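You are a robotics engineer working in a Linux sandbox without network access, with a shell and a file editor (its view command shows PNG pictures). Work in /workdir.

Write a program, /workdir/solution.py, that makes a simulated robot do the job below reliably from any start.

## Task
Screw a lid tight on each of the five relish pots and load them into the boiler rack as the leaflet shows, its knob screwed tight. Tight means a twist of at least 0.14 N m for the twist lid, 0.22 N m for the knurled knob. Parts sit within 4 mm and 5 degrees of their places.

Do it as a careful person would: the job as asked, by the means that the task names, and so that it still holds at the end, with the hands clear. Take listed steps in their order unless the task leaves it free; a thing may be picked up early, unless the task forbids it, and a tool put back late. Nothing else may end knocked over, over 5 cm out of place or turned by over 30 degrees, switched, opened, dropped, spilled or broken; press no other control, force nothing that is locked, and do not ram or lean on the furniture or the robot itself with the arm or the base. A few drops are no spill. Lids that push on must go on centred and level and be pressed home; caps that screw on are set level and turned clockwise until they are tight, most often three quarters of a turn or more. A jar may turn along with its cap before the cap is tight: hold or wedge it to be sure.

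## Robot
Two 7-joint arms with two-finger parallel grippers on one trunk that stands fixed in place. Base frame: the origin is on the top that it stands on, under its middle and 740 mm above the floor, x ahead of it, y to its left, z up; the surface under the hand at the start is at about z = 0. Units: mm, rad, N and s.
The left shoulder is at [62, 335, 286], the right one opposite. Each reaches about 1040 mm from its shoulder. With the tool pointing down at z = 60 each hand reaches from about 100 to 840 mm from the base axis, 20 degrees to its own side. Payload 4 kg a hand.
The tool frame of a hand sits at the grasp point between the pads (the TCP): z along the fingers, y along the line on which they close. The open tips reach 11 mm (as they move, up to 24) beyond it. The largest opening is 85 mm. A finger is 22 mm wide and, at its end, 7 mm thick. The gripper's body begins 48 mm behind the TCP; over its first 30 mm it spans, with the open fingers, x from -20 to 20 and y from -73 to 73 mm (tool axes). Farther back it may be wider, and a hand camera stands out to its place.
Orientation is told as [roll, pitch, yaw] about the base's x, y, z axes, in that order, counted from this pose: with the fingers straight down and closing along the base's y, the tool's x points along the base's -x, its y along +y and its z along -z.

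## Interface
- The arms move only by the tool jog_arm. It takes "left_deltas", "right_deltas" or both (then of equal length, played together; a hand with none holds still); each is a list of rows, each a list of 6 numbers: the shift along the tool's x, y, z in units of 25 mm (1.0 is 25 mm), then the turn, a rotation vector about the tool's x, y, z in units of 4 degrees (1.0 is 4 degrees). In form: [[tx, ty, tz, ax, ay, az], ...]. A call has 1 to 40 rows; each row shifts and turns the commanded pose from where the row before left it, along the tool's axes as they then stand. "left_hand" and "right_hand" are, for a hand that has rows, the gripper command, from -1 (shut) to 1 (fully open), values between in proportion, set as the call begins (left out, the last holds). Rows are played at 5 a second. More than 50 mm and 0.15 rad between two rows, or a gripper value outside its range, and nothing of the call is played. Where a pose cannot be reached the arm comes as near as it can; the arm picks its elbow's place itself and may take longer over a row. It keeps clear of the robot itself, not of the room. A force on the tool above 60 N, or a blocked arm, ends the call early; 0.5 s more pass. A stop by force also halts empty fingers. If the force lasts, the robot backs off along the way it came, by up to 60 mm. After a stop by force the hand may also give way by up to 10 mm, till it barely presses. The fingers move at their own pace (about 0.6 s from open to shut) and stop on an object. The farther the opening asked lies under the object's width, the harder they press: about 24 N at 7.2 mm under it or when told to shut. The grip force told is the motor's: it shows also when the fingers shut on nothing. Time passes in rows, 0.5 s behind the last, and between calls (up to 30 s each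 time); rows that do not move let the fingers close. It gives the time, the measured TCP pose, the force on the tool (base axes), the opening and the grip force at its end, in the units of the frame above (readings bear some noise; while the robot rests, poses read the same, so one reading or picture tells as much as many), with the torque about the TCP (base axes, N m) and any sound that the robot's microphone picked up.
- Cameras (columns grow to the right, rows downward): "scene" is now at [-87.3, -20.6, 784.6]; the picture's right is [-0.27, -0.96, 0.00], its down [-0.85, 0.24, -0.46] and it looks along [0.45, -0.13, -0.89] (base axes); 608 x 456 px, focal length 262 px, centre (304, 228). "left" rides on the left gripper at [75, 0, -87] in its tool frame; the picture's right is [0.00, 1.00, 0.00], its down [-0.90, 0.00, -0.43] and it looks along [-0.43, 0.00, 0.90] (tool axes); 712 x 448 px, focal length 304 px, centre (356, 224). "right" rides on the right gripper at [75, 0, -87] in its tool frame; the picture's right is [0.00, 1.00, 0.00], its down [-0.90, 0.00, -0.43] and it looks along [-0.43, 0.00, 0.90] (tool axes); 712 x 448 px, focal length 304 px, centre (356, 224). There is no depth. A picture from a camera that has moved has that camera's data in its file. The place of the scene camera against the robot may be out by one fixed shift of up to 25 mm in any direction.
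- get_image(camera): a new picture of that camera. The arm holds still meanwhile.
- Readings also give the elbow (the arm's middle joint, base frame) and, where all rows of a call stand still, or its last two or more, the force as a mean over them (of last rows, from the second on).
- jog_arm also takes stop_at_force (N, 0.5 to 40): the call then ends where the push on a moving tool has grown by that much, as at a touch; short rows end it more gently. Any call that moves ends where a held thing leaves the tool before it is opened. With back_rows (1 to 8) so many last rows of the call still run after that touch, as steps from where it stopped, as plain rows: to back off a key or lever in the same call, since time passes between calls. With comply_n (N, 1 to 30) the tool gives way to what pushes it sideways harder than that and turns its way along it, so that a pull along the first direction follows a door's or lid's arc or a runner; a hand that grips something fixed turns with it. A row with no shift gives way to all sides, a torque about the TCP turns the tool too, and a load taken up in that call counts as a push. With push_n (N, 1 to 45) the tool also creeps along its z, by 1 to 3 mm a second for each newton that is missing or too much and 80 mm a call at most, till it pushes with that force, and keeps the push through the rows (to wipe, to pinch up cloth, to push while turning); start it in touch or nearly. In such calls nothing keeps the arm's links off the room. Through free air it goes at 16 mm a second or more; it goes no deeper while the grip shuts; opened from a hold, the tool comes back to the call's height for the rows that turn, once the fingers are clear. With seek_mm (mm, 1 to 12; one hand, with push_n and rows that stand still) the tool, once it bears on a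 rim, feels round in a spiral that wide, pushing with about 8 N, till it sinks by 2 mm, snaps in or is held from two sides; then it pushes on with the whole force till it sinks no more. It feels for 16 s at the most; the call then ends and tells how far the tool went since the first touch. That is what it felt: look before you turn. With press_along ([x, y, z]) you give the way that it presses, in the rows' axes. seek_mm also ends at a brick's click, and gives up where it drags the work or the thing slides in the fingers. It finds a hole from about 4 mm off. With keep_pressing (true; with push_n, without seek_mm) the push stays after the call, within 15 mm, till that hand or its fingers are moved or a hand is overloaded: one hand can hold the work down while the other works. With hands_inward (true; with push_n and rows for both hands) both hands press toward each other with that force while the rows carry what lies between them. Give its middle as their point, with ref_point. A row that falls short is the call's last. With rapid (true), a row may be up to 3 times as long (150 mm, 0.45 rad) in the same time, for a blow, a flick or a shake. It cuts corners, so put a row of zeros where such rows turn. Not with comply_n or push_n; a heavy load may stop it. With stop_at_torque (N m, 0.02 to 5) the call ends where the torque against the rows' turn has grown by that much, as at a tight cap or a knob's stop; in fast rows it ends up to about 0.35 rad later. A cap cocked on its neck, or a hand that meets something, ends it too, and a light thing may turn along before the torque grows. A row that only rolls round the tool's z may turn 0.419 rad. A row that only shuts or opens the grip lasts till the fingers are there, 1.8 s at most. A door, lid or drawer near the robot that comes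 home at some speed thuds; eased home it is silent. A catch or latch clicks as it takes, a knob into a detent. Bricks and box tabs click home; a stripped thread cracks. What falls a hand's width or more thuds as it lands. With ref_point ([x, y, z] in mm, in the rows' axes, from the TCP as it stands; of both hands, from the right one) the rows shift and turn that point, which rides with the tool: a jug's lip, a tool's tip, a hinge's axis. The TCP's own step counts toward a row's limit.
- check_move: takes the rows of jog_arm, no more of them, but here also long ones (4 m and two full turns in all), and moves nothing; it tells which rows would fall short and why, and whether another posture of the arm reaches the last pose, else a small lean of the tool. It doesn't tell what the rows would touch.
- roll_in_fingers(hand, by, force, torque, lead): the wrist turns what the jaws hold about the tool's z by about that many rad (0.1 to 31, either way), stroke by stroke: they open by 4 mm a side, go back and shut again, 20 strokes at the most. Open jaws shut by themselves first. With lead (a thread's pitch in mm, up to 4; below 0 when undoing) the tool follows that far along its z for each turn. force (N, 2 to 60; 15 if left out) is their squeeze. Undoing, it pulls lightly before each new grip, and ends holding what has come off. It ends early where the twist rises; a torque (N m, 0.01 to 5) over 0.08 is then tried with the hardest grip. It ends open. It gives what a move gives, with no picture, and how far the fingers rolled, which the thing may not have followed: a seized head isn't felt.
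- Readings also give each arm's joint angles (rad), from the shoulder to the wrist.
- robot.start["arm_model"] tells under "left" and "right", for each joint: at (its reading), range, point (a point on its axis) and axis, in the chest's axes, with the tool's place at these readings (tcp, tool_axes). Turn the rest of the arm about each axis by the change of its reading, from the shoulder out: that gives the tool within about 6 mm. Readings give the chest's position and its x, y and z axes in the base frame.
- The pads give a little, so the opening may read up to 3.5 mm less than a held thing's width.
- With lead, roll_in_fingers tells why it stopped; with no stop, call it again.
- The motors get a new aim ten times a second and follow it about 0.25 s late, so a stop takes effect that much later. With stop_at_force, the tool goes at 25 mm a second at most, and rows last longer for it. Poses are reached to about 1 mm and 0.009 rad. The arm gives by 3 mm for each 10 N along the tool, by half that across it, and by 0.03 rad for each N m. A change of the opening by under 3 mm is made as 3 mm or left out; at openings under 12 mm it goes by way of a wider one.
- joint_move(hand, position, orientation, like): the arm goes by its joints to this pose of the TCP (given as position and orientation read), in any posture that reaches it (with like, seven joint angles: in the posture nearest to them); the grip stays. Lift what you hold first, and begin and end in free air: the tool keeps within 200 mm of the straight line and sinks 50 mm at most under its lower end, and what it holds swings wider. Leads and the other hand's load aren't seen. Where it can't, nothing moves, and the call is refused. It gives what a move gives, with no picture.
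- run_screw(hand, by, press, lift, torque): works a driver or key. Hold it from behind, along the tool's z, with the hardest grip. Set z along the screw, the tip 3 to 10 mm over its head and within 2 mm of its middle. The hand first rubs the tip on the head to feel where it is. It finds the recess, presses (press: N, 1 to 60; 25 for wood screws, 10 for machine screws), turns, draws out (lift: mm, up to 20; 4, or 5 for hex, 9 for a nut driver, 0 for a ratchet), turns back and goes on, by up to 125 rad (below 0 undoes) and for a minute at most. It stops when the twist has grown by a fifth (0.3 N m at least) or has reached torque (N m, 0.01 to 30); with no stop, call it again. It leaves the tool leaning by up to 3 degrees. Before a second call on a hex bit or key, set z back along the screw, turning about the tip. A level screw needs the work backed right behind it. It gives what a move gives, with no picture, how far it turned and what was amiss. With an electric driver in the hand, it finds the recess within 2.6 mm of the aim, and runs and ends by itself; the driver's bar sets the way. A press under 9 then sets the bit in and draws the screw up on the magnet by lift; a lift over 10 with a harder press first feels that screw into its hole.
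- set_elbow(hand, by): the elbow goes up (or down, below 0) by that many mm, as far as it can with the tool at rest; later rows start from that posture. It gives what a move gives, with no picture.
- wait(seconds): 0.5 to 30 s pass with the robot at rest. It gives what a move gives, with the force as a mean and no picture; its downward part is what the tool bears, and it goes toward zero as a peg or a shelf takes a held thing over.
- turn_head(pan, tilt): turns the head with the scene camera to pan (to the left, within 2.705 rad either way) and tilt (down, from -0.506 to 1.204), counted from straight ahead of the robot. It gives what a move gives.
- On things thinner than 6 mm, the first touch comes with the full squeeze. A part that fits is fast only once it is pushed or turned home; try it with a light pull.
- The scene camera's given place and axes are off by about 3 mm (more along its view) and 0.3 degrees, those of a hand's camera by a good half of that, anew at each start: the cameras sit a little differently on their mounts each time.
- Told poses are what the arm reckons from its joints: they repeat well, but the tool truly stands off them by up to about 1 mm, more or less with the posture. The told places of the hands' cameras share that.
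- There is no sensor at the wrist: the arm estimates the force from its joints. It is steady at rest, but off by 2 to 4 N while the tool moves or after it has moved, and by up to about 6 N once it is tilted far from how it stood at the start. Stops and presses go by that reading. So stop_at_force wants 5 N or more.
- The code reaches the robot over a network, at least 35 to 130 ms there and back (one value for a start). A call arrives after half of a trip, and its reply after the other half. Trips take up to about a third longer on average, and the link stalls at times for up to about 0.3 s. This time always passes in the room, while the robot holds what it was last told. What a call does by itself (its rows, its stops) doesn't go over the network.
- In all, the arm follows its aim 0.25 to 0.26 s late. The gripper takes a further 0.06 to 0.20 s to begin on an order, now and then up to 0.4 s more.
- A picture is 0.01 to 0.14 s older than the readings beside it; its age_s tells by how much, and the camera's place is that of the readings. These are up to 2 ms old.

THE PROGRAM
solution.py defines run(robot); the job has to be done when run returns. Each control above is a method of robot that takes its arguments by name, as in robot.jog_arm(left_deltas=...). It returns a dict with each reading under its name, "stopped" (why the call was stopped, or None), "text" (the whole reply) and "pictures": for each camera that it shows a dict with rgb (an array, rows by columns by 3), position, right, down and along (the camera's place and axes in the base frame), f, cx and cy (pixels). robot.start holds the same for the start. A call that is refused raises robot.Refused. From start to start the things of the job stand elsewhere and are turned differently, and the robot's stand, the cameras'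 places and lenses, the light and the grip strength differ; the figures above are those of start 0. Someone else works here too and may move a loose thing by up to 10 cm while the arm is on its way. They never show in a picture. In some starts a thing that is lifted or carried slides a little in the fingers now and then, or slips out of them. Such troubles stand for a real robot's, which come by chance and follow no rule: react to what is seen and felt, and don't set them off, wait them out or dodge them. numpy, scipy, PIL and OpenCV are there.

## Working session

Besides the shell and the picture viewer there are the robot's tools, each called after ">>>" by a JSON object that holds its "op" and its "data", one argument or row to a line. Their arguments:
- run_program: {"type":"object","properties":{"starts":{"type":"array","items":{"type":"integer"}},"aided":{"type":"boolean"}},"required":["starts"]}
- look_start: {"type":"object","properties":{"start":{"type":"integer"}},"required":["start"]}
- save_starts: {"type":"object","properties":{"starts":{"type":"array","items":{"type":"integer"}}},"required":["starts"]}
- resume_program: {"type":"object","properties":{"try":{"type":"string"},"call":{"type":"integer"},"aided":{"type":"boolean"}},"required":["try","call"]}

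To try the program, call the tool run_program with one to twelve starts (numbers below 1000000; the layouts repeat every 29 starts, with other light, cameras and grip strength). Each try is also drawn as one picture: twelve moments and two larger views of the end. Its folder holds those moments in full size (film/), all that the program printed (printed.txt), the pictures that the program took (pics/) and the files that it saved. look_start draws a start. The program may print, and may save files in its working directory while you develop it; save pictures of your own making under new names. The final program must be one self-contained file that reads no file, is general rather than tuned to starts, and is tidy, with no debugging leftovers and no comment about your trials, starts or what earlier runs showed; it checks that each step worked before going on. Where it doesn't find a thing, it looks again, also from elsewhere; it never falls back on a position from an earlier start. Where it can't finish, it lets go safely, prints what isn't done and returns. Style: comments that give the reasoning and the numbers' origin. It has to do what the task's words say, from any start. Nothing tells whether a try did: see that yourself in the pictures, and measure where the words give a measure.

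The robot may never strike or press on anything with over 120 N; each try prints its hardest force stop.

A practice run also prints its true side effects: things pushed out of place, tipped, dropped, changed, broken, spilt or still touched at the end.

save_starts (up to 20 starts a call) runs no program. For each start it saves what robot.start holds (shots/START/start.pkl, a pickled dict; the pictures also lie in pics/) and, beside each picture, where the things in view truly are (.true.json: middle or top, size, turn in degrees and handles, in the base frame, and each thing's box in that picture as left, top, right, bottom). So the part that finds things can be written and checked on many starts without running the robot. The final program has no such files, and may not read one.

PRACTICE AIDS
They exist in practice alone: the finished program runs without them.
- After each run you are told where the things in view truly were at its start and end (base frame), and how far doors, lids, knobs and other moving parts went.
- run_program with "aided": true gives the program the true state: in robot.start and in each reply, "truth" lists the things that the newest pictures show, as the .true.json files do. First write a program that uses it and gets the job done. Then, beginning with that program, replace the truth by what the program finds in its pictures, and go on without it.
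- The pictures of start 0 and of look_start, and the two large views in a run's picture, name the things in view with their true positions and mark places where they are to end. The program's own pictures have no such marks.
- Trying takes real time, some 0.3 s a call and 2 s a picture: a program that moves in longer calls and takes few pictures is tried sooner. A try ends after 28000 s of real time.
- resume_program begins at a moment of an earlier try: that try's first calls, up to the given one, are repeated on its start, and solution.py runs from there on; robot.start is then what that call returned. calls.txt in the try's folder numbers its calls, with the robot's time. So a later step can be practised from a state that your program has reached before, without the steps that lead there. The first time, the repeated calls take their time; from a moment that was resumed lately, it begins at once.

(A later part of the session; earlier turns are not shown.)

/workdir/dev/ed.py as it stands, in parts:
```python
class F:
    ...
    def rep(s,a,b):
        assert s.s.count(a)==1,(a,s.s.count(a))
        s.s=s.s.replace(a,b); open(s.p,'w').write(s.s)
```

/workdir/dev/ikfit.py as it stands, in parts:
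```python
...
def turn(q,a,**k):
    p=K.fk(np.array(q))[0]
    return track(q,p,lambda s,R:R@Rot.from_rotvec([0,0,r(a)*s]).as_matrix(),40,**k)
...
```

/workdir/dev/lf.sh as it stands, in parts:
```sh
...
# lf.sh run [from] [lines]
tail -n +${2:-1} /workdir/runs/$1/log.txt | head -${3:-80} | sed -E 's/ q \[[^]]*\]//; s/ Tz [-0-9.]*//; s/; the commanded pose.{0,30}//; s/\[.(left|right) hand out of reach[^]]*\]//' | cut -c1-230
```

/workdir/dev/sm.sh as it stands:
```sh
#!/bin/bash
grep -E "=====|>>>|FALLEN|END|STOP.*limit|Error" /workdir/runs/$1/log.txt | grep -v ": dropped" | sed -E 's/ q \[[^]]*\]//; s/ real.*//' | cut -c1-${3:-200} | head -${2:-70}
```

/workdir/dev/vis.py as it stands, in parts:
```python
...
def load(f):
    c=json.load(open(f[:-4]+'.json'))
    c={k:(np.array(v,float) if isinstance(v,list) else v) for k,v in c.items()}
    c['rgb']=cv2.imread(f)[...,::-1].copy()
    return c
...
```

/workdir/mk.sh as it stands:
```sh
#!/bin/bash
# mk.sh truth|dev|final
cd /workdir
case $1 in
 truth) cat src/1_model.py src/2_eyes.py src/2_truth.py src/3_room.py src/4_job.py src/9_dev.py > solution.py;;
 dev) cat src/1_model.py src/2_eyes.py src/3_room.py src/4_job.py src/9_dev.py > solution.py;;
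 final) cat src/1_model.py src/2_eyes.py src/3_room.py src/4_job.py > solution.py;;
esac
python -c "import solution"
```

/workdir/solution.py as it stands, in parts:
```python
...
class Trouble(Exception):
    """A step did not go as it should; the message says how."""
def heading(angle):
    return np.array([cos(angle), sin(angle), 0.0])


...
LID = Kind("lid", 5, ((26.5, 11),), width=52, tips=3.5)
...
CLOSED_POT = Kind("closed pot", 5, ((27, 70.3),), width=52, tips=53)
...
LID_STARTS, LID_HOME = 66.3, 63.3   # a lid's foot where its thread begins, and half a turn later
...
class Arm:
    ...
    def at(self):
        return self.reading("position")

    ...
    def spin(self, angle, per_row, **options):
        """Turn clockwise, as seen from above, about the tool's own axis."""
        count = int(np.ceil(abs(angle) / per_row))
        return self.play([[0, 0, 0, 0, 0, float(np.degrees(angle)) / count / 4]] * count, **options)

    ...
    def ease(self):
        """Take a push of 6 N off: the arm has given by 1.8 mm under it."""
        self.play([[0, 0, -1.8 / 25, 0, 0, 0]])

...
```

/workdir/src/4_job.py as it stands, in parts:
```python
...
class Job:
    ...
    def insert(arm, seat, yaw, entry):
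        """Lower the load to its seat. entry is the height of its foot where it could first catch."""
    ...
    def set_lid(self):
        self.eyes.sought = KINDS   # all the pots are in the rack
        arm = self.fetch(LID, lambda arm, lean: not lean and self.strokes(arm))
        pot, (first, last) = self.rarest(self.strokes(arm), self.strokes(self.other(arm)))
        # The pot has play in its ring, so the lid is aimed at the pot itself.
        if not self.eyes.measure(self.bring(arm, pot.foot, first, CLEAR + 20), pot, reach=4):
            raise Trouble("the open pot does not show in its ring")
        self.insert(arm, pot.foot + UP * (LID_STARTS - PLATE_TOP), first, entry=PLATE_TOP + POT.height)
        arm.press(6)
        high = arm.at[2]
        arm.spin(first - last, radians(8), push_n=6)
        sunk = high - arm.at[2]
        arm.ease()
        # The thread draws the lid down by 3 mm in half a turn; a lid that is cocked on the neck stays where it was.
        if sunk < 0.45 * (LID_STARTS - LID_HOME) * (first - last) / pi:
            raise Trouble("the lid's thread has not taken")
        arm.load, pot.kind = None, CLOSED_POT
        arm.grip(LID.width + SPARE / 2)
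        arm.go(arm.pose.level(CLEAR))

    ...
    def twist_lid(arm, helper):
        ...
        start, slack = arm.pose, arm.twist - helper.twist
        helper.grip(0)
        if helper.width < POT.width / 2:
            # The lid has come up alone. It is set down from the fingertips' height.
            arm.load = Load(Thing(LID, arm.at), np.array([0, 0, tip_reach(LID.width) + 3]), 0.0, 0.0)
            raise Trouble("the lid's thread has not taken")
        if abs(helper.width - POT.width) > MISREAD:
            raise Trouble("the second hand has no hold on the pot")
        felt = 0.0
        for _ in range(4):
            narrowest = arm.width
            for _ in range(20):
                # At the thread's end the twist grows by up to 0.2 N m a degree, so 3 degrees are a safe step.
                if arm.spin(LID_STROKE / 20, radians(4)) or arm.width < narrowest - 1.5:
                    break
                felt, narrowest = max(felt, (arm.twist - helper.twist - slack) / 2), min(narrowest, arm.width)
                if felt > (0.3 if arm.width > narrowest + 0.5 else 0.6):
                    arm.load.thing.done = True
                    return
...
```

```bash
cd /workdir && sed -E 's/ q \[[^]]*\]//; s/; the commanded pose.{0,30}//; s/tighten_lid\///' runs/070_start259/log.txt | sed -n '63,150p' | awk 'NR%4==0 || !/spin/' | cut -c1-200
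```

```text
60 607.9 l  twist_lid/grip dz0 a0 {'left_hand': 0.41} [372.3, 257.1, 233.8] F [-1.9, 2.1, -0.1] Tz 0.15 other [0.4, 1.5, 0.9] 0.26 w 59.9 0.0   P(373,260,159 y-3 t1) L(373,260,221 y-174 t1)
61 610.7 l  twist_lid/go dz0 a-60  [373.0, 257.4, 233.7] F [-1.9, 1.5, 3.8] Tz 0.05 other [0.4, 1.6, 0.7] 0.25 w 59.9 0.1   P(373,260,159 y-3 t1) L(373,260,221 y-174 t1)
62 612.0 l  twist_lid/grip dz0 a0 {'left_hand': -1.0} [372.9, 257.4, 233.8] F [-1.9, 1.6, 4.0] Tz 0.15 other [0.7, 2.1, 1.0] 0.18 w 52.4 27.6   P(373,260,159 y-3 t1) L(373,260,221 y-174 t1)
64 613.5 l  twist_lid/spin dz0 a3  [372.7, 257.4, 233.8] F [0.3, 1.5, 2.0] Tz 0.17 other [0.9, 2.0, 1.1] 0.17 w 52.4 28.1   P(373,260,159 y-3 t1) L(373,260,221 y180 t1)
68 616.6 l  twist_lid/spin dz0 a3  [372.5, 257.4, 233.2] F [0.7, 2.6, 1.7] Tz 0.1 other [1.0, 2.3, 1.0] 0.14 w 52.4 27.8   P(373,260,159 y-3 t1) L(373,260,221 y168 t1)
72 619.6 l  twist_lid/spin dz0 a3  [372.4, 257.4, 232.9] F [-0.3, 3.3, 2.6] Tz 0.17 other [1.3, 1.6, 1.6] 0.08 w 52.4 27.9   P(373,259,159 y-3 t0) L(373,260,221 y156 t0)
76 622.6 l  twist_lid/spin dz0 a3  [372.4, 257.4, 233.1] F [-2.8, 5.7, 1.6] Tz 0.03 other [1.2, 0.2, 0.7] -0.01 w 52.4 27.4   P(374,259,159 y-3 t0) L(374,259,221 y144 t0)
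80 625.6 l  twist_lid/spin dz0 a3  [371.9, 258.1, 233.0] F [-3.8, 3.9, 2.1] Tz 0.02 other [1.4, -0.4, 0.4] 0.04 w 52.4 27.8   P(374,259,159 y-3 t0) L(374,259,221 y131 t0)
83 628.3 l  twist_lid/grip dz0 a0 {'left_hand': 0.41} [373.1, 257.7, 233.3] F [-1.9, 2.6, 1.7] Tz 0.16 other [-0.8, 0.7, 0.5] 0.16 w 59.9 0.0   P(373,260,159 y-3 t0) L(373,260,220 y126 t0)
84 631.1 l  twist_lid/go dz-0 a-60  [372.4, 256.7, 233.3] F [0.7, 1.7, 3.0] Tz 0.24 other [-0.8, 0.7, 0.4] 0.15 w 59.9 0.1   P(373,260,159 y-3 t0) L(373,260,220 y126 t0)
85 632.4 l  twist_lid/grip dz0 a0 {'left_hand': -1.0} [372.8, 256.6, 233.4] F [1.0, 1.9, 3.4] Tz 0.21 other [-1.1, 0.8, 0.7] 0.2 w 51.3 27.8   P(373,260,159 y-3 t0) L(373,260,220 y126 t0)
88 634.8 l  twist_lid/spin dz0 a3  [372.7, 256.7, 233.3] F [-1.0, 1.8, 3.7] Tz 0.23 other [0.1, 1.4, 1.8] 0.26 w 51.3 28.1   P(373,260,159 y-3 t0) L(373,260,220 y117 t0)
92 637.8 l  twist_lid/spin dz0 a3  [372.1, 256.8, 233.1] F [0.0, 2.7, 1.8] Tz 0.04 other [1.1, 0.8, 1.8] 0.27 w 51.3 27.6   P(373,260,159 y-3 t0) L(373,260,220 y105 t0)
96 640.8 l  twist_lid/spin dz0 a3  [371.9, 257.2, 233.0] F [-3.1, 2.6, 0.7] Tz 0.13 other [2.5, 0.0, 0.8] 0.34 w 51.3 27.9   P(374,260,159 y-3 t0) L(373,260,220 y93 t0)
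100 643.8 l  twist_lid/spin dz0 a3  [371.7, 257.3, 233.2] F [-2.6, 4.3, 0.8] Tz 0.05 other [2.7, -1.8, -0.4] 0.22 w 51.3 28.4   P(374,259,160 y-3 t0) L(374,260,220 y81 t0)
104 646.8 l  twist_lid/spin dz0 a3  [371.7, 257.4, 233.0] F [-4.1, 3.3, 1.2] Tz 0.18 other [3.1, -2.2, -0.7] 0.28 w 51.3 27.6   P(374,259,160 y-3 t0) L(374,259,220 y69 t0)
106 648.7 l  twist_lid/grip dz0 a0 {'left_hand': 0.41} [373.0, 257.2, 233.9] F [-0.9, 1.3, 1.6] Tz 0.0 other [0.2, 0.5, 0.1] 0.15 w 60.5 0.1   P(373,260,159 y-3 t0) L(373,260,219 y66 t0)
107 651.5 l  twist_lid/go dz-0 a-60  [372.6, 257.2, 233.4] F [-1.0, 1.6, 1.3] Tz 0.15 other [0.1, 0.3, 0.0] 0.14 w 60.5 0.1   P(373,260,159 y-3 t0) L(373,260,219 y66 t0)
108 653.1 l  twist_lid/grip dz0 a0 {'left_hand': -1.0} [373.0, 257.2, 233.6] F [-1.0, 1.6, 1.6] Tz 0.07 other [-0.4, 0.7, 0.4] 0.15 w 52.4 27.7   P(373,260,159 y-3 t0) L(373,260,219 y66 t0)
112 656.1 l  twist_lid/spin dz0 a3  [372.9, 257.2, 233.6] F [-2.9, 3.4, 1.3] Tz 0.16 other [1.0, 0.6, -0.1] 0.23 w 52.4 27.4   P(373,260,159 y-3 t0) L(373,260,219 y54 t0)
116 659.1 l  twist_lid/spin dz0 a3  [372.2, 257.5, 233.1] F [-3.5, 3.2, 2.4] Tz 0.14 other [1.1, 0.6, -0.1] 0.22 w 52.4 27.6   P(373,260,159 y-3 t0) L(373,260,219 y42 t0)
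120 662.2 l  twist_lid/spin dz0 a3  [371.7, 257.3, 232.7] F [-1.4, 2.8, 1.9] Tz 0.22 other [1.4, 1.2, 0.6] 0.16 w 52.4 27.7   P(373,260,159 y-3 t0) L(373,260,219 y30 t0)
124 665.2 l  twist_lid/spin dz0 a3  [372.1, 257.0, 232.9] F [-2.9, 4.9, 1.2] Tz 0.31 other [2.3, 0.6, 0.8] -0.05 w 52.4 28.2   P(374,259,160 y-3 t0) L(374,259,219 y18 t0)
128 668.2 l  twist_lid/spin dz0 a3  [371.7, 257.9, 232.5] F [-3.7, 4.7, 1.0] Tz 0.39 other [1.6, 1.1, 0.2] -0.23 w 52.4 28.2   P(374,259,160 y-3 t0) L(374,259,219 y6 t0)
129 669.4 l  twist_lid/grip dz0 a0 {'left_hand': 0.41} [372.5, 257.5, 233.5] F [-1.3, 2.6, 1.1] Tz 0.06 other [0.0, 1.4, -0.8] 0.13 w 59.9 0.0   P(373,260,159 y-3 t0) L(373,260,218 y7 t0)
130 672.1 l  twist_lid/go dz-1 a-60  [372.9, 257.4, 235.0] F [-1.0, 2.2, 1.4] Tz 0.2 other [-0.1, 1.5, -0.7] 0.12 w 59.9 0.0   P(373,260,159 y-3 t0) L(373,260,218 y7 t0)
131 673.8 l  twist_lid/grip dz0 a0 {'left_hand': -1.0} [373.2, 257.4, 235.1] F [-0.6, 2.1, 1.8] Tz 0.19 other [-0.2, 1.9, -0.5] 0.1 w 52.4 27.4   P(373,260,159 y-3 t0) L(373,260,218 y7 t0)
132 675.7 r  grip dz0 a0 {'right_hand': 1.0} [369.1, 252.4, 181.5] F [-0.1, 3.6, 0.2] Tz -0.01 other [-0.6, 2.0, 1.9] 0.12 w 84.8 0.0   P(373,260,158 y-3 t0) L(373,260,217 y7 t0)
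133 677.4 r  go dz-85 a0  [329.0, 177.7, 189.5] F [-0.6, 0.6, 0.2] Tz 0.14 other [-0.7, 2.1, 1.9] 0.1 w 84.8 0.0   
135 683.8 r  park/take_way dz-233 a59  [403.2, -490.3, 399.5] F [-1.2, 0.5, 0.7] Tz -0.03 other [-0.6, 2.0, 1.8] 0.11 w 84.8 0.2   
>>> tightening a lid: the lid does not get tight
===== clearing up call 135 real 219 cpu 5
===== end call 135 real 219 cpu 5
END R(275,-16,0 y-97 t0) V(275,-10,4 y-173 t0) P(373,260,158 y-3 t0) P(268,39,4 y-98 t0) P(315,-56,4 y-137 t0) P(250,-65,4 y-12 t0) P(327,9,4 y113 t0) D(464,392,0 y25 t0) L(225,-339,0 y179 t0) L(149,-
```

```bash
cd /workdir && python - <<'E'
import sys; sys.path.insert(0,'dev')
from ed import F
f=F('4_job.py')
f.rep('''        sunk = high - arm.at[2]
        arm.ease()
        # The thread draws the lid down by 3 mm in half a turn; a lid that is cocked on the neck stays where it was.
        if sunk < 0.45 * (LID_STARTS - LID_HOME) * (first - last) / pi:
            raise Trouble("the lid's thread has not taken")
        arm.load, pot.kind = None, CLOSED_POT
''','''        # The thread draws the lid down by 3 mm in half a turn. One that is cocked on the neck catches late
        # or never: it is turned back, so that it comes off without the pot.
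        if high - arm.at[2] < 0.55 * (LID_STARTS - LID_HOME) * (first - last) / pi:
            arm.spin(last - first, radians(8), push_n=6)
            raise Trouble("the lid's thread has not taken")
        arm.ease()
        arm.load, pot.kind = None, CLOSED_POT
''')
f.rep('''        felt = 0.0
        for _ in range(4):
''','''        felt = 0.0
        for _ in range(5):
''')
E
python dev/mkres.py 061_start259 278 120 && sed -i 's/if high - arm.at\[2\] < 0.55 \*/if _cnt[0]<2 or high - arm.at[2] < 0.55 */' solution.py && cat >> solution.py <<'E'
_ins=Job.insert; _cnt=[0]
def _ins2(arm,seat,yaw,entry):
    if arm.load.thing.kind is LID:
        _cnt[0]+=1
        if _cnt[0]==2: seat=seat+3.3*heading(yaw)
    return _ins(arm,seat,yaw,entry)
Job.insert=staticmethod(_ins2)
E
```

```text
(no output)
```

>>> {"op": "resume_program", "data": {
  "try": "061_start259",
  "call": 278,
  "aided": true
}}

```text
start 259: the program ran to its end; ended at 729 s after 143 calls; force stops 0; side effects: sk twist4 is still touched; picture: runs/071_start259/film.png
truly, at the start (base frame, mm): boiler rack middle [275.0, -17.0, 52.0], turned -97.0 degrees; ring divider middle [444.0, -432.0, 26.0], turned 129.0 degrees; relish pot middle [382.0, 208.0, 34.0], turned -89.0 degrees; relish pot middle [263.0, 148.0, 34.0], turned -80.0 degrees; relish pot middle [160.0, 308.0, 34.0], turned 108.0 degrees; relish pot middle [294.0, 292.0, 34.0], turned 100.0 degrees; relish pot middle [495.0, 245.0, 34.0], turned -122.0 degrees; clamp disc middle [464.0, 392.0, 9.0], turned 25.0 degrees; twist lid middle [225.0, -339.0, 6.0], turned 179.0 degrees; twist lid middle [149.0, -273.0, 6.0], turned -85.0 degrees; twist lid middle [263.0, -180.0, 6.0], turned -108.0 degrees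; twist lid middle [400.0, -199.0, 6.0], turned -76.0 degrees; twist lid middle [96.0, -73.0, 6.0], turned -108.0 degrees; knurled knob middle [431.0, -108.0, 17.0], turned 166.0 degrees; leaflet middle [638.0, -30.0, 133.0], turned -94.0 degrees
truly, at the end (base frame, mm): boiler rack middle [275.0, -16.0, 52.0], turned -97.0 degrees; ring divider middle [275.0, -11.0, 30.0], turned -170.0 degrees; relish pot middle [373.0, 258.0, 193.0], turned -1.0 degrees; relish pot middle [267.0, 38.0, 38.0], turned -97.0 degrees; relish pot middle [316.0, -54.0, 38.0], turned -137.0 degrees; relish pot middle [252.0, -65.0, 38.0], turned -12.0 degrees; relish pot middle [326.0, 11.0, 38.0], turned 113.0 degrees; clamp disc middle [464.0, 392.0, 9.0], turned 25.0 degrees; twist lid middle [225.0, -339.0, 6.0], turned 179.0 degrees; twist lid middle [149.0, -273.0, 6.0], turned -85.0 degrees; twist lid middle [267.0, 38.0, 69.0], turned 157.0 degrees; twist lid middle [400.0, -199.0, 6.0], turned -76.0 degrees; twist lid middle [373.0, 258.0, 224.0], turned 125.0 degrees; knurled knob middle [431.0, -108.0, 17.0], turned 166.0 degrees; leaflet middle [638.0, -30.0, 133.0], turned -94.0 degrees
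setting the lids: the lid's thread has not taken
```

```bash
cd /workdir && R=$(ls runs | tail -1); dev/sm.sh $R; sed -E 's/ q \[[^]]*\]//; s/; the commanded pose.{0,30}//' runs/$R/log.txt | grep -E "set_lid/(press|spin|insert/feel|_ins2/insert/feel)|recover|>>>" | cut -c1-200 | head -50
```

```text
===== setting the lids call 0
>>> setting the lids: the lid's thread has not taken
===== clearing up call 19
===== retrieving a part call 28
    FALLEN lid True at [135.0, -124.0, 10.0] [0.97, 0.99, 0.04] middle [131.5, -124.0, 4.8] tilt 179 way 175 bottom -0.7 cpu 7 [([131.0, -124.0, 6.0], 0)]
===== setting the lids call 46
===== lifting a pot to tighten its lid call 68
===== tightening a lid call 76
===== seating a pot call 142
===== end call 142
END R(275,-16,0 y-97 t0) V(275,-11,4 y-170 t0) P(373,258,159 y-1 t0) P(267,38,4 y-97 t0) P(316,-54,4 y-137 t0) P(252,-65,4 y-12 t0) P(326,11,4 y113 t0) D(464,392,0 y25 t0) L(225,-339,0 y179 t0) L(149,
16 544.2 l  set_lid/_ins2/insert/feel dz15 a-0 {'stop_at_force': 7} [220.5, -8.0, 89.9] F [-0.5, 1.7, 5.0] Tz 0.23 w 52.4 27.6 STOP stopped in row 8 (left hand): the force on the tool changed by as mu
17 545.7 l  set_lid/press dz0 a0 {'push_n': 6} [220.5, -8.0, 89.9] F [-0.8, 2.1, 7.3] Tz 0.23 w 52.4 27.9   P(220,-8,4 y-76 t0) L(220,-8,66 y-41 t0)
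18 550.8 l  set_lid/spin dz0 a170 {'push_n': 6} [219.6, -8.1, 87.3] F [-2.7, 3.2, 5.5] Tz 0.09 w 52.4 28.0   P(220,-8,4 y-94 t0) L(220,-8,64 y149 t0)
19 555.7 l  set_lid/spin dz0 a-170 {'push_n': 6} [220.7, -8.8, 89.8] F [-0.6, 0.6, 5.6] Tz 0.16 w 52.4 28.3   P(220,-9,4 y-90 t0) L(220,-9,66 y-42 t0)
>>> setting the lids: the lid's thread has not taken
20 557.5 l  recover/go dz-95 a0  [220.8, -8.4, 183.6] F [0.5, 2.3, 1.3] Tz 0.12 w 52.4 27.7   
23 569.6 l  recover/put_aside/put_down/feel dz92 a0 {'stop_at_force': 7} [131.4, -123.9, 23.8] F [-0.2, 1.5, 3.3] Tz 0.15 w 52.4 27.5 STOP stopped in row 39 (left hand): the force on the tool changed 
25 572.5 l  recover/put_aside/put_down/go dz-90 a-0  [131.8, -124.1, 114.1] F [-0.2, 4.8, 1.7] Tz 0.12 w 68.3 0.1   L(131,-124,0 y-103 t0)
27 575.6 l  recover/take_stock/travel/take_way dz-86 a-22  [275.5, -15.4, 199.6] F [-1.1, 0.8, 0.4] Tz 0.03 w 68.3 0.0   
28 PIC left recover/take_stock/look_at_rack/look
63 628.2 l  set_lid/_ins2/insert/feel dz16 a0 {'stop_at_force': 7} [222.0, -10.2, 93.1] F [-0.2, 3.0, 2.5] Tz 0.16 w 52.4 28.6 STOP stopped in row 9 (left hand): the force on the tool changed by as mu
64 629.8 l  set_lid/press dz0 a0 {'push_n': 6} [222.2, -10.3, 93.0] F [-0.2, 3.5, 4.4] Tz 0.14 w 52.4 28.4   P(220,-9,4 y-90 t0) L(223,-10,64 y-40 t8)
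65 634.7 l  set_lid/spin dz0 a170 {'push_n': 6} [222.5, -9.3, 89.6] F [-3.0, 5.1, 6.4] Tz 0.26 w 52.4 27.7   P(222,-9,4 y-97 t1) L(222,-9,65 y151 t1)
```

```bash
cd /workdir && ./mk.sh dev && cp -r src src_072 && awk 'length>120' src/[1-4]_[mer]*.py src/4_job.py | head
```

```text
(no output)
```

>>> {"op": "run_program", "data": {
  "starts": [257,260,261,262,263,264,265,266,267,268,269,270],
  "aided": true
}}

```text
start 257: the program ran to its end; ended at 1332 s after 748 calls; force stops 0; side effects: none; picture: runs/072_start257/film.png
truly, at the start (base frame, mm): boiler rack middle [462.0, -61.0, 52.0], turned 3.0 degrees; ring divider middle [934.0, -44.0, 26.0], turned 31.0 degrees; relish pot middle [282.0, -245.0, 34.0], turned -92.0 degrees; relish pot middle [147.0, -17.0, 34.0], turned -89.0 degrees; relish pot middle [-8.0, -151.0, 34.0], turned -164.0 degrees; relish pot middle [251.0, 29.0, 34.0], turned 0.0 degrees; relish pot middle [294.0, -111.0, 34.0], turned 147.0 degrees; clamp disc middle [102.0, 190.0, 9.0], turned -7.0 degrees; twist lid middle [649.0, -70.0, 6.0], turned -35.0 degrees; twist lid middle [611.0, 118.0, 6.0], turned 57.0 degrees; twist lid middle [428.0, 113.0, 6.0], turned 121.0 degrees; twist lid middle [713.0, -219.0, 6.0], turned 153.0 degrees; twist lid middle [485.0, -281.0, 6.0], turned 43.0 degrees; knurled knob middle [772.0, 68.0, 17.0], turned -124.0 degrees; leaflet middle [502.0, 273.0, 133.0], turned 1.0 degrees
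truly, at the end (base frame, mm): boiler rack middle [462.0, -59.0, 52.0], turned 3.0 degrees; ring divider middle [466.0, -54.0, 30.0], turned 147.0 degrees; relish pot middle [427.0, -14.0, 38.0], turned -42.0 degrees; relish pot middle [411.0, -78.0, 38.0], turned 5.0 degrees; relish pot middle [466.0, -114.0, 38.0], turned -133.0 degrees; relish pot middle [493.0, -12.0, 38.0], turned -45.0 degrees; relish pot middle [517.0, -73.0, 38.0], turned -148.0 degrees; clamp disc middle [463.0, -59.0, 84.0], turned 22.0 degrees; twist lid middle [493.0, -12.0, 69.0], turned -81.0 degrees; twist lid middle [411.0, -78.0, 69.0], turned -35.0 degrees; twist lid middle [517.0, -73.0, 69.0], turned 88.0 degrees; twist lid middle [466.0, -114.0, 69.0], turned 67.0 degrees; twist lid middle [427.0, -14.0, 69.0], turned 8.0 degrees; knurled knob middle [462.0, -59.0, 110.0], turned -50.0 degrees; leaflet middle [502.0, 273.0, 133.0], turned 1.0 degrees
seating a pot: the right arm stopped in row 5 (right hand): the held thing left the tool; the commanded pose is now the measured one
The rack is loaded.

start 260: the program ran to its end; ended at 1178 s after 695 calls; force stops 0; side effects: none; picture: runs/072_start260/film.png
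truly, at the start (base frame, mm): boiler rack middle [501.0, -41.0, 52.0], turned 88.0 degrees; ring divider middle [906.0, -132.0, 26.0], turned 82.0 degrees; relish pot middle [260.0, -31.0, 34.0], turned -88.0 degrees; relish pot middle [353.0, -131.0, 34.0], turned -66.0 degrees; relish pot middle [266.0, -227.0, 34.0], turned 124.0 degrees; relish pot middle [377.0, -280.0, 34.0], turned -56.0 degrees; relish pot middle [183.0, 78.0, 34.0], turned -180.0 degrees; clamp disc middle [114.0, -198.0, 9.0], turned 92.0 degrees; twist lid middle [628.0, -379.0, 6.0], turned 91.0 degrees; twist lid middle [778.0, 90.0, 6.0], turned 45.0 degrees; twist lid middle [479.0, -235.0, 6.0], turned -116.0 degrees; twist lid middle [676.0, -125.0, 6.0], turned -72.0 degrees; twist lid middle [672.0, -21.0, 6.0], turned -45.0 degrees; knurled knob middle [663.0, -216.0, 17.0], turned 15.0 degrees; leaflet middle [478.0, 205.0, 133.0], turned -6.0 degrees
truly, at the end (base frame, mm): boiler rack middle [501.0, -41.0, 52.0], turned 88.0 degrees; ring divider middle [498.0, -38.0, 30.0], turned -128.0 degrees; relish pot middle [459.0, -6.0, 38.0], turned -47.0 degrees; relish pot middle [522.0, 11.0, 38.0], turned 4.0 degrees; relish pot middle [518.0, -94.0, 38.0], turned -133.0 degrees; relish pot middle [456.0, -71.0, 38.0], turned -15.0 degrees; relish pot middle [559.0, -44.0, 38.0], turned 123.0 degrees; clamp disc middle [502.0, -41.0, 84.0], turned 57.0 degrees; twist lid middle [559.0, -44.0, 69.0], turned 11.0 degrees; twist lid middle [518.0, -94.0, 69.0], turned -54.0 degrees; twist lid middle [456.0, -71.0, 69.0], turned -178.0 degrees; twist lid middle [459.0, -6.0, 69.0], turned -110.0 degrees; twist lid middle [522.0, 11.0, 69.0], turned -68.0 degrees; knurled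 knob middle [501.0, -41.0, 110.0], turned 136.0 degrees; leaflet middle [478.0, 205.0, 133.0], turned -6.0 degrees
The rack is loaded.

start 261: the program ran to its end; ended at 1166 s after 628 calls; force stops 0; side effects: none; picture: runs/072_start261/film.png
truly, at the start (base frame, mm): boiler rack middle [322.0, -142.0, 52.0], turned 90.0 degrees; ring divider middle [282.0, -618.0, 26.0], turned -124.0 degrees; relish pot middle [56.0, 117.0, 34.0], turned 158.0 degrees; relish pot middle [192.0, 95.0, 34.0], turned -95.0 degrees; relish pot middle [216.0, 6.0, 34.0], turned -175.0 degrees; relish pot middle [364.0, 52.0, 34.0], turned 19.0 degrees; relish pot middle [399.0, 172.0, 34.0], turned 111.0 degrees; clamp disc middle [244.0, 269.0, 9.0], turned 6.0 degrees; twist lid middle [165.0, -186.0, 6.0], turned 83.0 degrees; twist lid middle [374.0, -323.0, 6.0], turned -80.0 degrees; twist lid middle [84.0, -219.0, 6.0], turned 166.0 degrees; twist lid middle [248.0, -360.0, 6.0], turned 116.0 degrees; knurled knob middle [376.0, -448.0, 17.0], turned 135.0 degrees; leaflet middle [559.0, -183.0, 133.0], turned -96.0 degrees
truly, at the end (base frame, mm): boiler rack middle [322.0, -142.0, 52.0], turned 90.0 degrees; ring divider middle [318.0, -145.0, 30.0], turned -54.0 degrees; relish pot middle [379.0, -141.0, 38.0], turned 77.0 degrees; relish pot middle [277.0, -174.0, 38.0], turned -123.0 degrees; relish pot middle [340.0, -88.0, 38.0], turned -153.0 degrees; relish pot middle [278.0, -108.0, 38.0], turned -56.0 degrees; relish pot middle [340.0, -194.0, 38.0], turned 75.0 degrees; clamp disc middle [322.0, -142.0, 84.0], turned -31.0 degrees; twist lid middle [379.0, -141.0, 69.0], turned -25.0 degrees; twist lid middle [340.0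, -88.0, 69.0], turned 60.0 degrees; twist lid middle [278.0, -108.0, 69.0], turned -115.0 degrees; twist lid middle [340.0, -194.0, 69.0], turned 14.0 degrees; twist lid middle [277.0, -174.0, 69.0], turned -20.0 degrees; knurled knob middle [322.0, -142.0, 110.0], turned -69.0 degrees; pressing board middle [370.0, 700.0, 15.0], turned -98.0 degrees
The rack is loaded.

start 262: the program ran to its end; ended at 1383 s after 722 calls; force stops 0; side effects: none; picture: runs/072_start262/film.png
truly, at the start (base frame, mm): boiler rack middle [360.0, 131.0, 52.0], turned 83.0 degrees; ring divider middle [324.0, -335.0, 26.0], turned -90.0 degrees; relish pot middle [340.0, 318.0, 34.0], turned 168.0 degrees; relish pot middle [444.0, 281.0, 34.0], turned -91.0 degrees; relish pot middle [223.0, 601.0, 34.0], turned -98.0 degrees; relish pot middle [446.0, 402.0, 34.0], turned 46.0 degrees; relish pot middle [149.0, 206.0, 34.0], turned 81.0 degrees; clamp disc middle [431.0, 548.0, 9.0], turned -165.0 degrees; twist lid middle [256.0, -192.0, 6.0], turned -165.0 degrees; twist lid middle [124.0, -204.0, 6.0], turned 109.0 degrees; twist lid middle [151.0, -89.0, 6.0], turned 141.0 degrees; twist lid middle [260.0, -80.0, 6.0], turned -126.0 degrees; twist lid middle [413.0, -71.0, 6.0], turned -90.0 degrees; knurled knob middle [160.0, 112.0, 17.0], turned -71.0 degrees; leaflet middle [633.0, 116.0, 133.0], turned -105.0 degrees
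truly, at the end (base frame, mm): boiler rack middle [360.0, 131.0, 52.0], turned 83.0 degrees; ring divider middle [356.0, 128.0, 30.0], turned -63.0 degrees; relish pot middle [320.0, 170.0, 38.0], turned 144.0 degrees; relish pot middle [416.0, 123.0, 38.0], turned -156.0 degrees; relish pot middle [371.0, 76.0, 38.0], turned -34.0 degrees; relish pot middle [312.0, 105.0, 38.0], turned -170.0 degrees; clamp disc middle [361.0, 132.0, 84.0], turned 131.0 degrees; twist lid middle [371.0, 76.0, 69.0], turned -178.0 degrees; twist lid middle [416.0, 123.0, 69.0], turned -12.0 degrees; twist lid middle [312.0, 105.0, 69.0], turned 26.0 degrees; twist lid middle [320.0, 170.0, 69.0], turned 172.0 degrees; twist lid middle [385.0, 182.0, 69.0], turned 32.0 degrees; knurled knob middle [360.0, 131.0, 110.0], turned 5.0 degrees
setting the divider: the right arm stopped in row 5 (right hand): the held thing left the tool; the commanded pose is now the measured one
lifting a pot to tighten its lid: the left arm stopped in row 5 (left hand): the held thing left the tool; the commanded pose is now the measured one
lifting a pot to tighten its lid: the right arm stopped in row 7 (right hand): the held thing left the tool; the commanded pose is now the measured one
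The rack is loaded.

start 263: the program ran to its end; ended at 1214 s after 676 calls; force stops 0; side effects: none; picture: runs/072_start263/film.png
truly, at the start (base frame, mm): boiler rack middle [530.0, 50.0, 52.0], turned 180.0 degrees; ring divider middle [144.0, 145.0, 26.0], turned 90.0 degrees; relish pot middle [763.0, 295.0, 34.0], turned 140.0 degrees; relish pot middle [644.0, 207.0, 34.0], turned 14.0 degrees; relish pot middle [957.0, 224.0, 34.0], turned 8.0 degrees; relish pot middle [729.0, -119.0, 34.0], turned -17.0 degrees; relish pot middle [787.0, 56.0, 34.0], turned -83.0 degrees; clamp disc middle [964.0, -162.0, 9.0], turned 158.0 degrees; twist lid middle [505.0, 249.0, 6.0], turned -118.0 degrees; twist lid middle [457.0, -92.0, 6.0], turned 75.0 degrees; twist lid middle [591.0, -111.0, 6.0], turned -69.0 degrees; twist lid middle [272.0, 166.0, 6.0], turned 100.0 degrees; twist lid middle [192.0, -134.0, 6.0], turned -101.0 degrees; knurled knob middle [292.0, 42.0, 17.0], turned -90.0 degrees; leaflet middle [460.0, -266.0, 133.0], turned 179.0 degrees
truly, at the end (base frame, mm): boiler rack middle [530.0, 50.0, 52.0], turned 180.0 degrees; ring divider middle [533.0, 45.0, 30.0], turned 36.0 degrees; relish pot middle [477.0, 65.0, 38.0], turned 146.0 degrees; relish pot middle [563.0, 3.0, 38.0], turned -4.0 degrees; relish pot middle [497.0, 3.0, 38.0], turned -91.0 degrees; relish pot middle [531.0, 106.0, 38.0], turned 71.0 degrees; relish pot middle [584.0, 68.0, 38.0], turned -33.0 degrees; clamp disc middle [529.0, 50.0, 84.0], turned 164.0 degrees; twist lid middle [531.0, 106.0, 69.0], turned 170.0 degrees; twist lid middle [563.0, 3.0, 69.0], turned 6.0 degrees; twist lid middle [584.0, 68.0, 69.0],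 turned -100.0 degrees; twist lid middle [477.0, 65.0, 69.0], turned 41.0 degrees; twist lid middle [497.0, 3.0, 69.0], turned -113.0 degrees; knurled knob middle [530.0, 50.0, 110.0], turned 29.0 degrees; leaflet middle [460.0, -266.0, 133.0], turned 179.0 degrees
The rack is loaded.

start 264: the program ran to its end; ended at 1259 s after 697 calls; force stops 0; side effects: none; picture: runs/072_start264/film.png
truly, at the start (base frame, mm): boiler rack middle [470.0, -50.0, 52.0], turned 0.0 degrees; ring divider middle [868.0, -165.0, 26.0], turned -119.0 degrees; relish pot middle [418.0, -291.0, 34.0], turned -52.0 degrees; relish pot middle [534.0, -199.0, 34.0], turned 166.0 degrees; relish pot middle [207.0, -224.0, 34.0], turned -8.0 degrees; relish pot middle [307.0, -134.0, 34.0], turned 93.0 degrees; relish pot middle [291.0, 21.0, 34.0], turned 10.0 degrees; clamp disc middle [131.0, 108.0, 9.0], turned 2.0 degrees; twist lid middle [628.0, -273.0, 6.0], turned 20.0 degrees; twist lid middle [611.0, -101.0, 6.0], turned -85.0 degrees; twist lid middle [629.0, 11.0, 6.0], turned 57.0 degrees; twist lid middle [744.0, 1.0, 6.0], turned -12.0 degrees; twist lid middle [787.0, 92.0, 6.0], turned -176.0 degrees; knurled knob middle [494.0, 102.0, 17.0], turned -170.0 degrees; leaflet middle [447.0, 266.0, 133.0], turned -1.0 degrees
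truly, at the end (base frame, mm): boiler rack middle [470.0, -49.0, 52.0], turned 0.0 degrees; ring divider middle [465.0, -50.0, 30.0], turned -72.0 degrees; relish pot middle [469.0, -104.0, 38.0], turned 45.0 degrees; relish pot middle [503.0, -2.0, 38.0], turned -146.0 degrees; relish pot middle [523.0, -66.0, 38.0], turned -40.0 degrees; relish pot middle [437.0, -2.0, 38.0], turned -163.0 degrees; relish pot middle [418.0, -64.0, 38.0], turned -19.0 degrees; clamp disc middle [470.0, -48.0, 84.0], turned 31.0 degrees; twist lid middle [418.0, -64.0, 69.0], turned -58.0 degrees; twist lid middle [503.0, -2.0, 69.0], turned -136.0 degrees; twist lid middle [437.0, -2.0, 69.0], turned -20.0 degrees; twist lid middle [469.0, -104.0, 69.0], turned -124.0 degrees; twist lid middle [523.0, -66.0, 69.0], turned 107.0 degrees; knurled knob middle [470.0, -49.0, 110.0], turned -90.0 degrees; leaflet middle [447.0, 266.0, 133.0], turned -1.0 degrees
lifting a pot to tighten its lid: the right arm stopped in row 7 (right hand): the held thing left the tool; the commanded pose is now the measured one
The rack is loaded.

start 265: the program ran to its end; ended at 1195 s after 664 calls; force stops 0; side effects: none; picture: runs/072_start265/film.png
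truly, at the start (base frame, mm): boiler rack middle [493.0, -44.0, 52.0], turned -3.0 degrees; ring divider middle [885.0, -68.0, 26.0], turned 76.0 degrees; relish pot middle [331.0, -76.0, 34.0], turned -62.0 degrees; relish pot middle [195.0, -91.0, 34.0], turned -99.0 degrees; relish pot middle [341.0, 30.0, 34.0], turned 52.0 degrees; relish pot middle [335.0, -196.0, 34.0], turned 125.0 degrees; relish pot middle [97.0, -92.0, 34.0], turned 146.0 degrees; clamp disc middle [44.0, 136.0, 9.0], turned 85.0 degrees; twist lid middle [547.0, -288.0, 6.0], turned -51.0 degrees; twist lid middle [615.0, -192.0, 6.0], turned 113.0 degrees; twist lid middle [657.0, -88.0, 6.0], turned -161.0 degrees; twist lid middle [684.0, -280.0, 6.0], turned 103.0 degrees; twist lid middle [701.0, -4.0, 6.0], turned -178.0 degrees; knurled knob middle [682.0, 133.0, 17.0], turned 22.0 degrees; leaflet middle [413.0, 255.0, 133.0], turned 15.0 degrees
truly, at the end (base frame, mm): boiler rack middle [493.0, -44.0, 52.0], turned -3.0 degrees; ring divider middle [494.0, -49.0, 30.0], turned -3.0 degrees; relish pot middle [529.0, 0.0, 38.0], turned -26.0 degrees; relish pot middle [490.0, -99.0, 38.0], turned -61.0 degrees; relish pot middle [464.0, 4.0, 38.0], turned 135.0 degrees; relish pot middle [440.0, -58.0, 38.0], turned 139.0 degrees; relish pot middle [546.0, -64.0, 38.0], turned -136.0 degrees; clamp disc middle [493.0, -43.0, 84.0], turned 26.0 degrees; twist lid middle [490.0, -99.0, 69.0], turned -148.0 degrees; twist lid middle [464.0, 4.0, 69.0], turned 44.0 degrees; twist lid middle [529.0, 0.0, 69.0], turned 153.0 degrees; twist lid middle [546.0, -64.0, 69.0], turned 81.0 degrees; twist lid middle [440.0, -58.0, 69.0], turned 96.0 degrees; knurled knob middle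 [493.0, -44.0, 110.0], turned 94.0 degrees; leaflet middle [413.0, 255.0, 133.0], turned 15.0 degrees
The rack is loaded.

start 266: the program ran to its end; ended at 1160 s after 626 calls; force stops 0; side effects: none; picture: runs/072_start266/film.png
truly, at the start (base frame, mm): boiler rack middle [262.0, -22.0, 52.0], turned -89.0 degrees; relish pot middle [14.0, 104.0, 34.0], turned -132.0 degrees; relish pot middle [159.0, 209.0, 34.0], turned -73.0 degrees; relish pot middle [245.0, 246.0, 34.0], turned -16.0 degrees; relish pot middle [104.0, 84.0, 34.0], turned -67.0 degrees; relish pot middle [271.0, 121.0, 34.0], turned 89.0 degrees; clamp disc middle [401.0, 356.0, 9.0], turned 27.0 degrees; twist lid middle [85.0, -148.0, 6.0], turned -74.0 degrees; twist lid middle [82.0, -57.0, 6.0], turned -175.0 degrees; twist lid middle [402.0, -64.0, 6.0], turned -82.0 degrees; twist lid middle [271.0, -183.0, 6.0], turned 127.0 degrees; twist lid middle [366.0, -209.0, 6.0], turned 168.0 degrees; knurled knob middle [308.0, -285.0, 17.0], turned 75.0 degrees; leaflet middle [559.0, -47.0, 133.0], turned -87.0 degrees
truly, at the end (base frame, mm): boiler rack middle [263.0, -21.0, 52.0], turned -89.0 degrees; ring divider middle [261.0, -26.0, 30.0], turned -18.0 degrees; relish pot middle [309.0, 13.0, 38.0], turned 178.0 degrees; relish pot middle [246.0, -73.0, 38.0], turned -51.0 degrees; relish pot middle [309.0, -53.0, 38.0], turned -109.0 degrees; relish pot middle [208.0, -20.0, 38.0], turned 38.0 degrees; relish pot middle [245.0, 34.0, 38.0], turned 83.0 degrees; clamp disc middle [263.0, -21.0, 84.0], turned -37.0 degrees; twist lid middle [309.0, 13.0, 69.0], turned -131.0 degrees; twist lid middle [246.0, -73.0, 69.0], turned 153.0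 degrees; twist lid middle [245.0, 34.0, 69.0], turned -105.0 degrees; twist lid middle [208.0, -20.0, 69.0], turned 107.0 degrees; twist lid middle [309.0, -53.0, 69.0], turned 114.0 degrees; knurled knob middle [263.0, -21.0, 110.0], turned -131.0 degrees
The rack is loaded.

start 267: the program ran to its end; ended at 1108 s after 636 calls; force stops 0; side effects: none; picture: runs/072_start267/film.png
truly, at the start (base frame, mm): boiler rack middle [529.0, 246.0, 52.0], turned 2.0 degrees; ring divider middle [123.0, 184.0, 26.0], turned 178.0 degrees; relish pot middle [597.0, 70.0, 34.0], turned 75.0 degrees; relish pot middle [695.0, 274.0, 34.0], turned -6.0 degrees; relish pot middle [806.0, 313.0, 34.0], turned -173.0 degrees; relish pot middle [693.0, 125.0, 34.0], turned 158.0 degrees; relish pot middle [965.0, 306.0, 34.0], turned -68.0 degrees; clamp disc middle [947.0, 72.0, 9.0], turned 155.0 degrees; twist lid middle [332.0, 370.0, 6.0], turned -164.0 degrees; twist lid middle [359.0, 16.0, 6.0], turned 68.0 degrees; twist lid middle [350.0, 165.0, 6.0], turned -171.0 degrees; twist lid middle [452.0, 392.0, 6.0], turned -171.0 degrees; twist lid middle [478.0, 35.0, 6.0], turned 56.0 degrees; knurled knob middle [268.0, 122.0, 17.0], turned -163.0 degrees; leaflet middle [626.0, -161.0, 133.0], turned 176.0 degrees
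truly, at the end (base frame, mm): boiler rack middle [530.0, 246.0, 52.0], turned 1.0 degrees; ring divider middle [527.0, 250.0, 30.0], turned -142.0 degrees; relish pot middle [497.0, 290.0, 38.0], turned 85.0 degrees; relish pot middle [563.0, 293.0, 38.0], turned 85.0 degrees; relish pot middle [533.0, 189.0, 38.0], turned 119.0 degrees; relish pot middle [478.0, 226.0, 38.0], turned -145.0 degrees; clamp disc middle [530.0, 245.0, 84.0], turned 160.0 degrees; twist lid middle [533.0, 189.0, 69.0], turned 112.0 degrees; twist lid middle [585.0, 229.0, 69.0], turned 18.0 degrees; twist lid middle [497.0, 290.0, 69.0], turned -167.0 degrees; twist lid middle [563.0, 293.0, 69.0], turned 91.0 degrees; twist lid middle [478.0, 226.0, 69.0], turned 32.0 degrees; knurled knob middle [530.0, 246.0, 110.0], turned -33.0 degrees; leaflet middle [626.0, -161.0, 133.0], turned 176.0 degrees
The rack is loaded.

start 268: the program ran to its end; ended at 1455 s after 779 calls; force stops 0; side effects: none; picture: runs/072_start268/film.png
truly, at the start (base frame, mm): boiler rack middle [337.0, -141.0, 52.0], turned -84.0 degrees; ring divider middle [416.0, -551.0, 26.0], turned -165.0 degrees; relish pot middle [323.0, 163.0, 34.0], turned 148.0 degrees; relish pot middle [367.0, 43.0, 34.0], turned -8.0 degrees; relish pot middle [91.0, 231.0, 34.0], turned -114.0 degrees; relish pot middle [141.0, 23.0, 34.0], turned 9.0 degrees; relish pot middle [191.0, 137.0, 34.0], turned 142.0 degrees; clamp disc middle [358.0, 302.0, 9.0], turned 0.0 degrees; twist lid middle [258.0, -461.0, 6.0], turned -102.0 degrees; twist lid middle [191.0, -328.0, 6.0], turned -124.0 degrees; twist lid middle [273.0, -323.0, 6.0], turned -87.0 degrees; twist lid middle [101.0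, -128.0, 6.0], turned 161.0 degrees; twist lid middle [358.0, -332.0, 6.0], turned 161.0 degrees; knurled knob middle [493.0, -375.0, 17.0], turned 7.0 degrees; leaflet middle [605.0, -99.0, 133.0], turned -82.0 degrees
truly, at the end (base frame, mm): boiler rack middle [337.0, -140.0, 52.0], turned -85.0 degrees; ring divider middle [332.0, -140.0, 30.0], turned -84.0 degrees; relish pot middle [325.0, -193.0, 38.0], turned 177.0 degrees; relish pot middle [315.0, -89.0, 38.0], turned 66.0 degrees; relish pot middle [380.0, -102.0, 38.0], turned -43.0 degrees; relish pot middle [282.0, -145.0, 38.0], turned -15.0 degrees; relish pot middle [386.0, -169.0, 38.0], turned 51.0 degrees; clamp disc middle [337.0, -140.0, 84.0], turned -53.0 degrees; twist lid middle [380.0, -102.0, 69.0], turned -116.0 degrees; twist lid middle [386.0, -169.0, 69.0], turned 163.0 degrees; twist lid middle [315.0, -89.0, 69.0], turned 172.0 degrees; twist lid middle [325.0, -193.0, 69.0], turned 143.0 degrees; twist lid middle [282.0, -145.0, 69.0], turned 85.0 degrees; knurled knob middle [337.0, -140.0, 110.0], turned 141.0 degrees
seating a pot: the right arm stopped in row 5 (right hand): the held thing left the tool; the commanded pose is now the measured one
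lifting a pot to tighten its lid: the right arm stopped in row 5 (right hand): the held thing left the tool; the commanded pose is now the measured one
tightening a lid: the left arm stopped in row 7 (left hand): the held thing left the tool; the commanded pose is now the measured one
setting the disc: the left arm stopped in row 5 (left hand): the held thing left the tool; the commanded pose is now the measured one
The rack is loaded.

start 269: the program ran to its end; ended at 1185 s after 632 calls; force stops 0; side effects: none; picture: runs/072_start269/film.png
truly, at the start (base frame, mm): boiler rack middle [204.0, 7.0, 52.0], turned -2.0 degrees; ring divider middle [440.0, -408.0, 26.0], turned 120.0 degrees; relish pot middle [396.0, 246.0, 34.0], turned -94.0 degrees; relish pot middle [297.0, 236.0, 34.0], turned -32.0 degrees; relish pot middle [279.0, 335.0, 34.0], turned 173.0 degrees; relish pot middle [416.0, 121.0, 34.0], turned -123.0 degrees; relish pot middle [140.0, 208.0, 34.0], turned -31.0 degrees; clamp disc middle [443.0, 407.0, 9.0], turned -114.0 degrees; twist lid middle [406.0, -2.0, 6.0], turned 143.0 degrees; twist lid middle [152.0, -298.0, 6.0], turned -95.0 degrees; twist lid middle [243.0, -430.0, 6.0], turned -175.0 degrees; twist lid middle [313.0, -204.0, 6.0], turned 8.0 degrees; twist lid middle [124.0, -174.0, 6.0], turned -148.0 degrees; knurled knob middle [247.0, -266.0, 17.0], turned 4.0 degrees; leaflet middle [633.0, 16.0, 133.0], turned -92.0 degrees
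truly, at the end (base frame, mm): boiler rack middle [204.0, 7.0, 52.0], turned -2.0 degrees; ring divider middle [201.0, 12.0, 30.0], turned -146.0 degrees; relish pot middle [258.0, -12.0, 38.0], turned -77.0 degrees; relish pot middle [203.0, -48.0, 38.0], turned -88.0 degrees; relish pot middle [239.0, 51.0, 38.0], turned 55.0 degrees; relish pot middle [150.0, -10.0, 38.0], turned -143.0 degrees; relish pot middle [173.0, 53.0, 38.0], turned 99.0 degrees; clamp disc middle [204.0, 7.0, 84.0], turned 169.0 degrees; twist lid middle [150.0, -10.0, 69.0], turned 28.0 degrees; twist lid middle [258.0, -12.0, 69.0], turned -121.0 degrees; twist lid middle [239.0, 51.0, 69.0], turned 178.0 degrees; twist lid middle [203.0, -48.0, 69.0], turned -12.0 degrees; twist lid middle [173.0, 53.0, 69.0], turned 136.0 degrees; knurled knob middle [204.0, 7.0, 110.0], turned 106.0 degrees
seating a pot: the left arm stopped in row 6 (left hand): the held thing left the tool; the commanded pose is now the measured one
The rack is loaded.

start 270: the program ran to its end; ended at 1213 s after 694 calls; force stops 0; side effects: none; picture: runs/072_start270/film.png
truly, at the start (base frame, mm): boiler rack middle [336.0, 80.0, 52.0], turned 92.0 degrees; ring divider middle [-114.0, 168.0, 26.0], turned 24.0 degrees; relish pot middle [636.0, 242.0, 34.0], turned -68.0 degrees; relish pot middle [687.0, 109.0, 34.0], turned 26.0 degrees; relish pot middle [529.0, 170.0, 34.0], turned -31.0 degrees; relish pot middle [587.0, -9.0, 34.0], turned 3.0 degrees; relish pot middle [406.0, -81.0, 34.0], turned -121.0 degrees; clamp disc middle [802.0, -43.0, 9.0], turned -72.0 degrees; twist lid middle [273.0, 236.0, 6.0], turned 155.0 degrees; twist lid middle [112.0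, -182.0, 6.0], turned -16.0 degrees; twist lid middle [141.0, 242.0, 6.0], turned -74.0 degrees; twist lid middle [155.0, 159.0, 6.0], turned 111.0 degrees; twist lid middle [307.0, -81.0, 6.0], turned -85.0 degrees; knurled knob middle [204.0, -74.0, 17.0], turned 106.0 degrees; leaflet middle [431.0, -254.0, 133.0], turned -180.0 degrees
truly, at the end (base frame, mm): boiler rack middle [336.0, 80.0, 52.0], turned 92.0 degrees; ring divider middle [342.0, 81.0, 30.0], turned 92.0 degrees; relish pot middle [354.0, 29.0, 38.0], turned -105.0 degrees; relish pot middle [391.0, 83.0, 38.0], turned 69.0 degrees; relish pot middle [289.0, 112.0, 38.0], turned -18.0 degrees; relish pot middle [292.0, 47.0, 38.0], turned 90.0 degrees; relish pot middle [352.0, 135.0, 38.0], turned -155.0 degrees; clamp disc middle [336.0, 81.0, 84.0], turned -87.0 degrees; twist lid middle [289.0, 112.0, 69.0], turned 70.0 degrees; twist lid middle [391.0, 83.0, 69.0], turned 83.0 degrees; twist lid middle [354.0, 29.0, 69.0], turned -124.0 degrees; twist lid middle [292.0, 47.0, 69.0], turned 30.0 degrees; twist lid middle [352.0, 135.0, 69.0], turned -115.0 degrees; knurled knob middle [336.0, 80.0, 110.0], turned -132.0 degrees; leaflet middle [431.0, -254.0, 133.0], turned -180.0 degrees
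lifting a pot to tighten its lid: the right arm stopped in row 4 (right hand): the held thing left the tool; the commanded pose is now the measured one
The rack is loaded.
```

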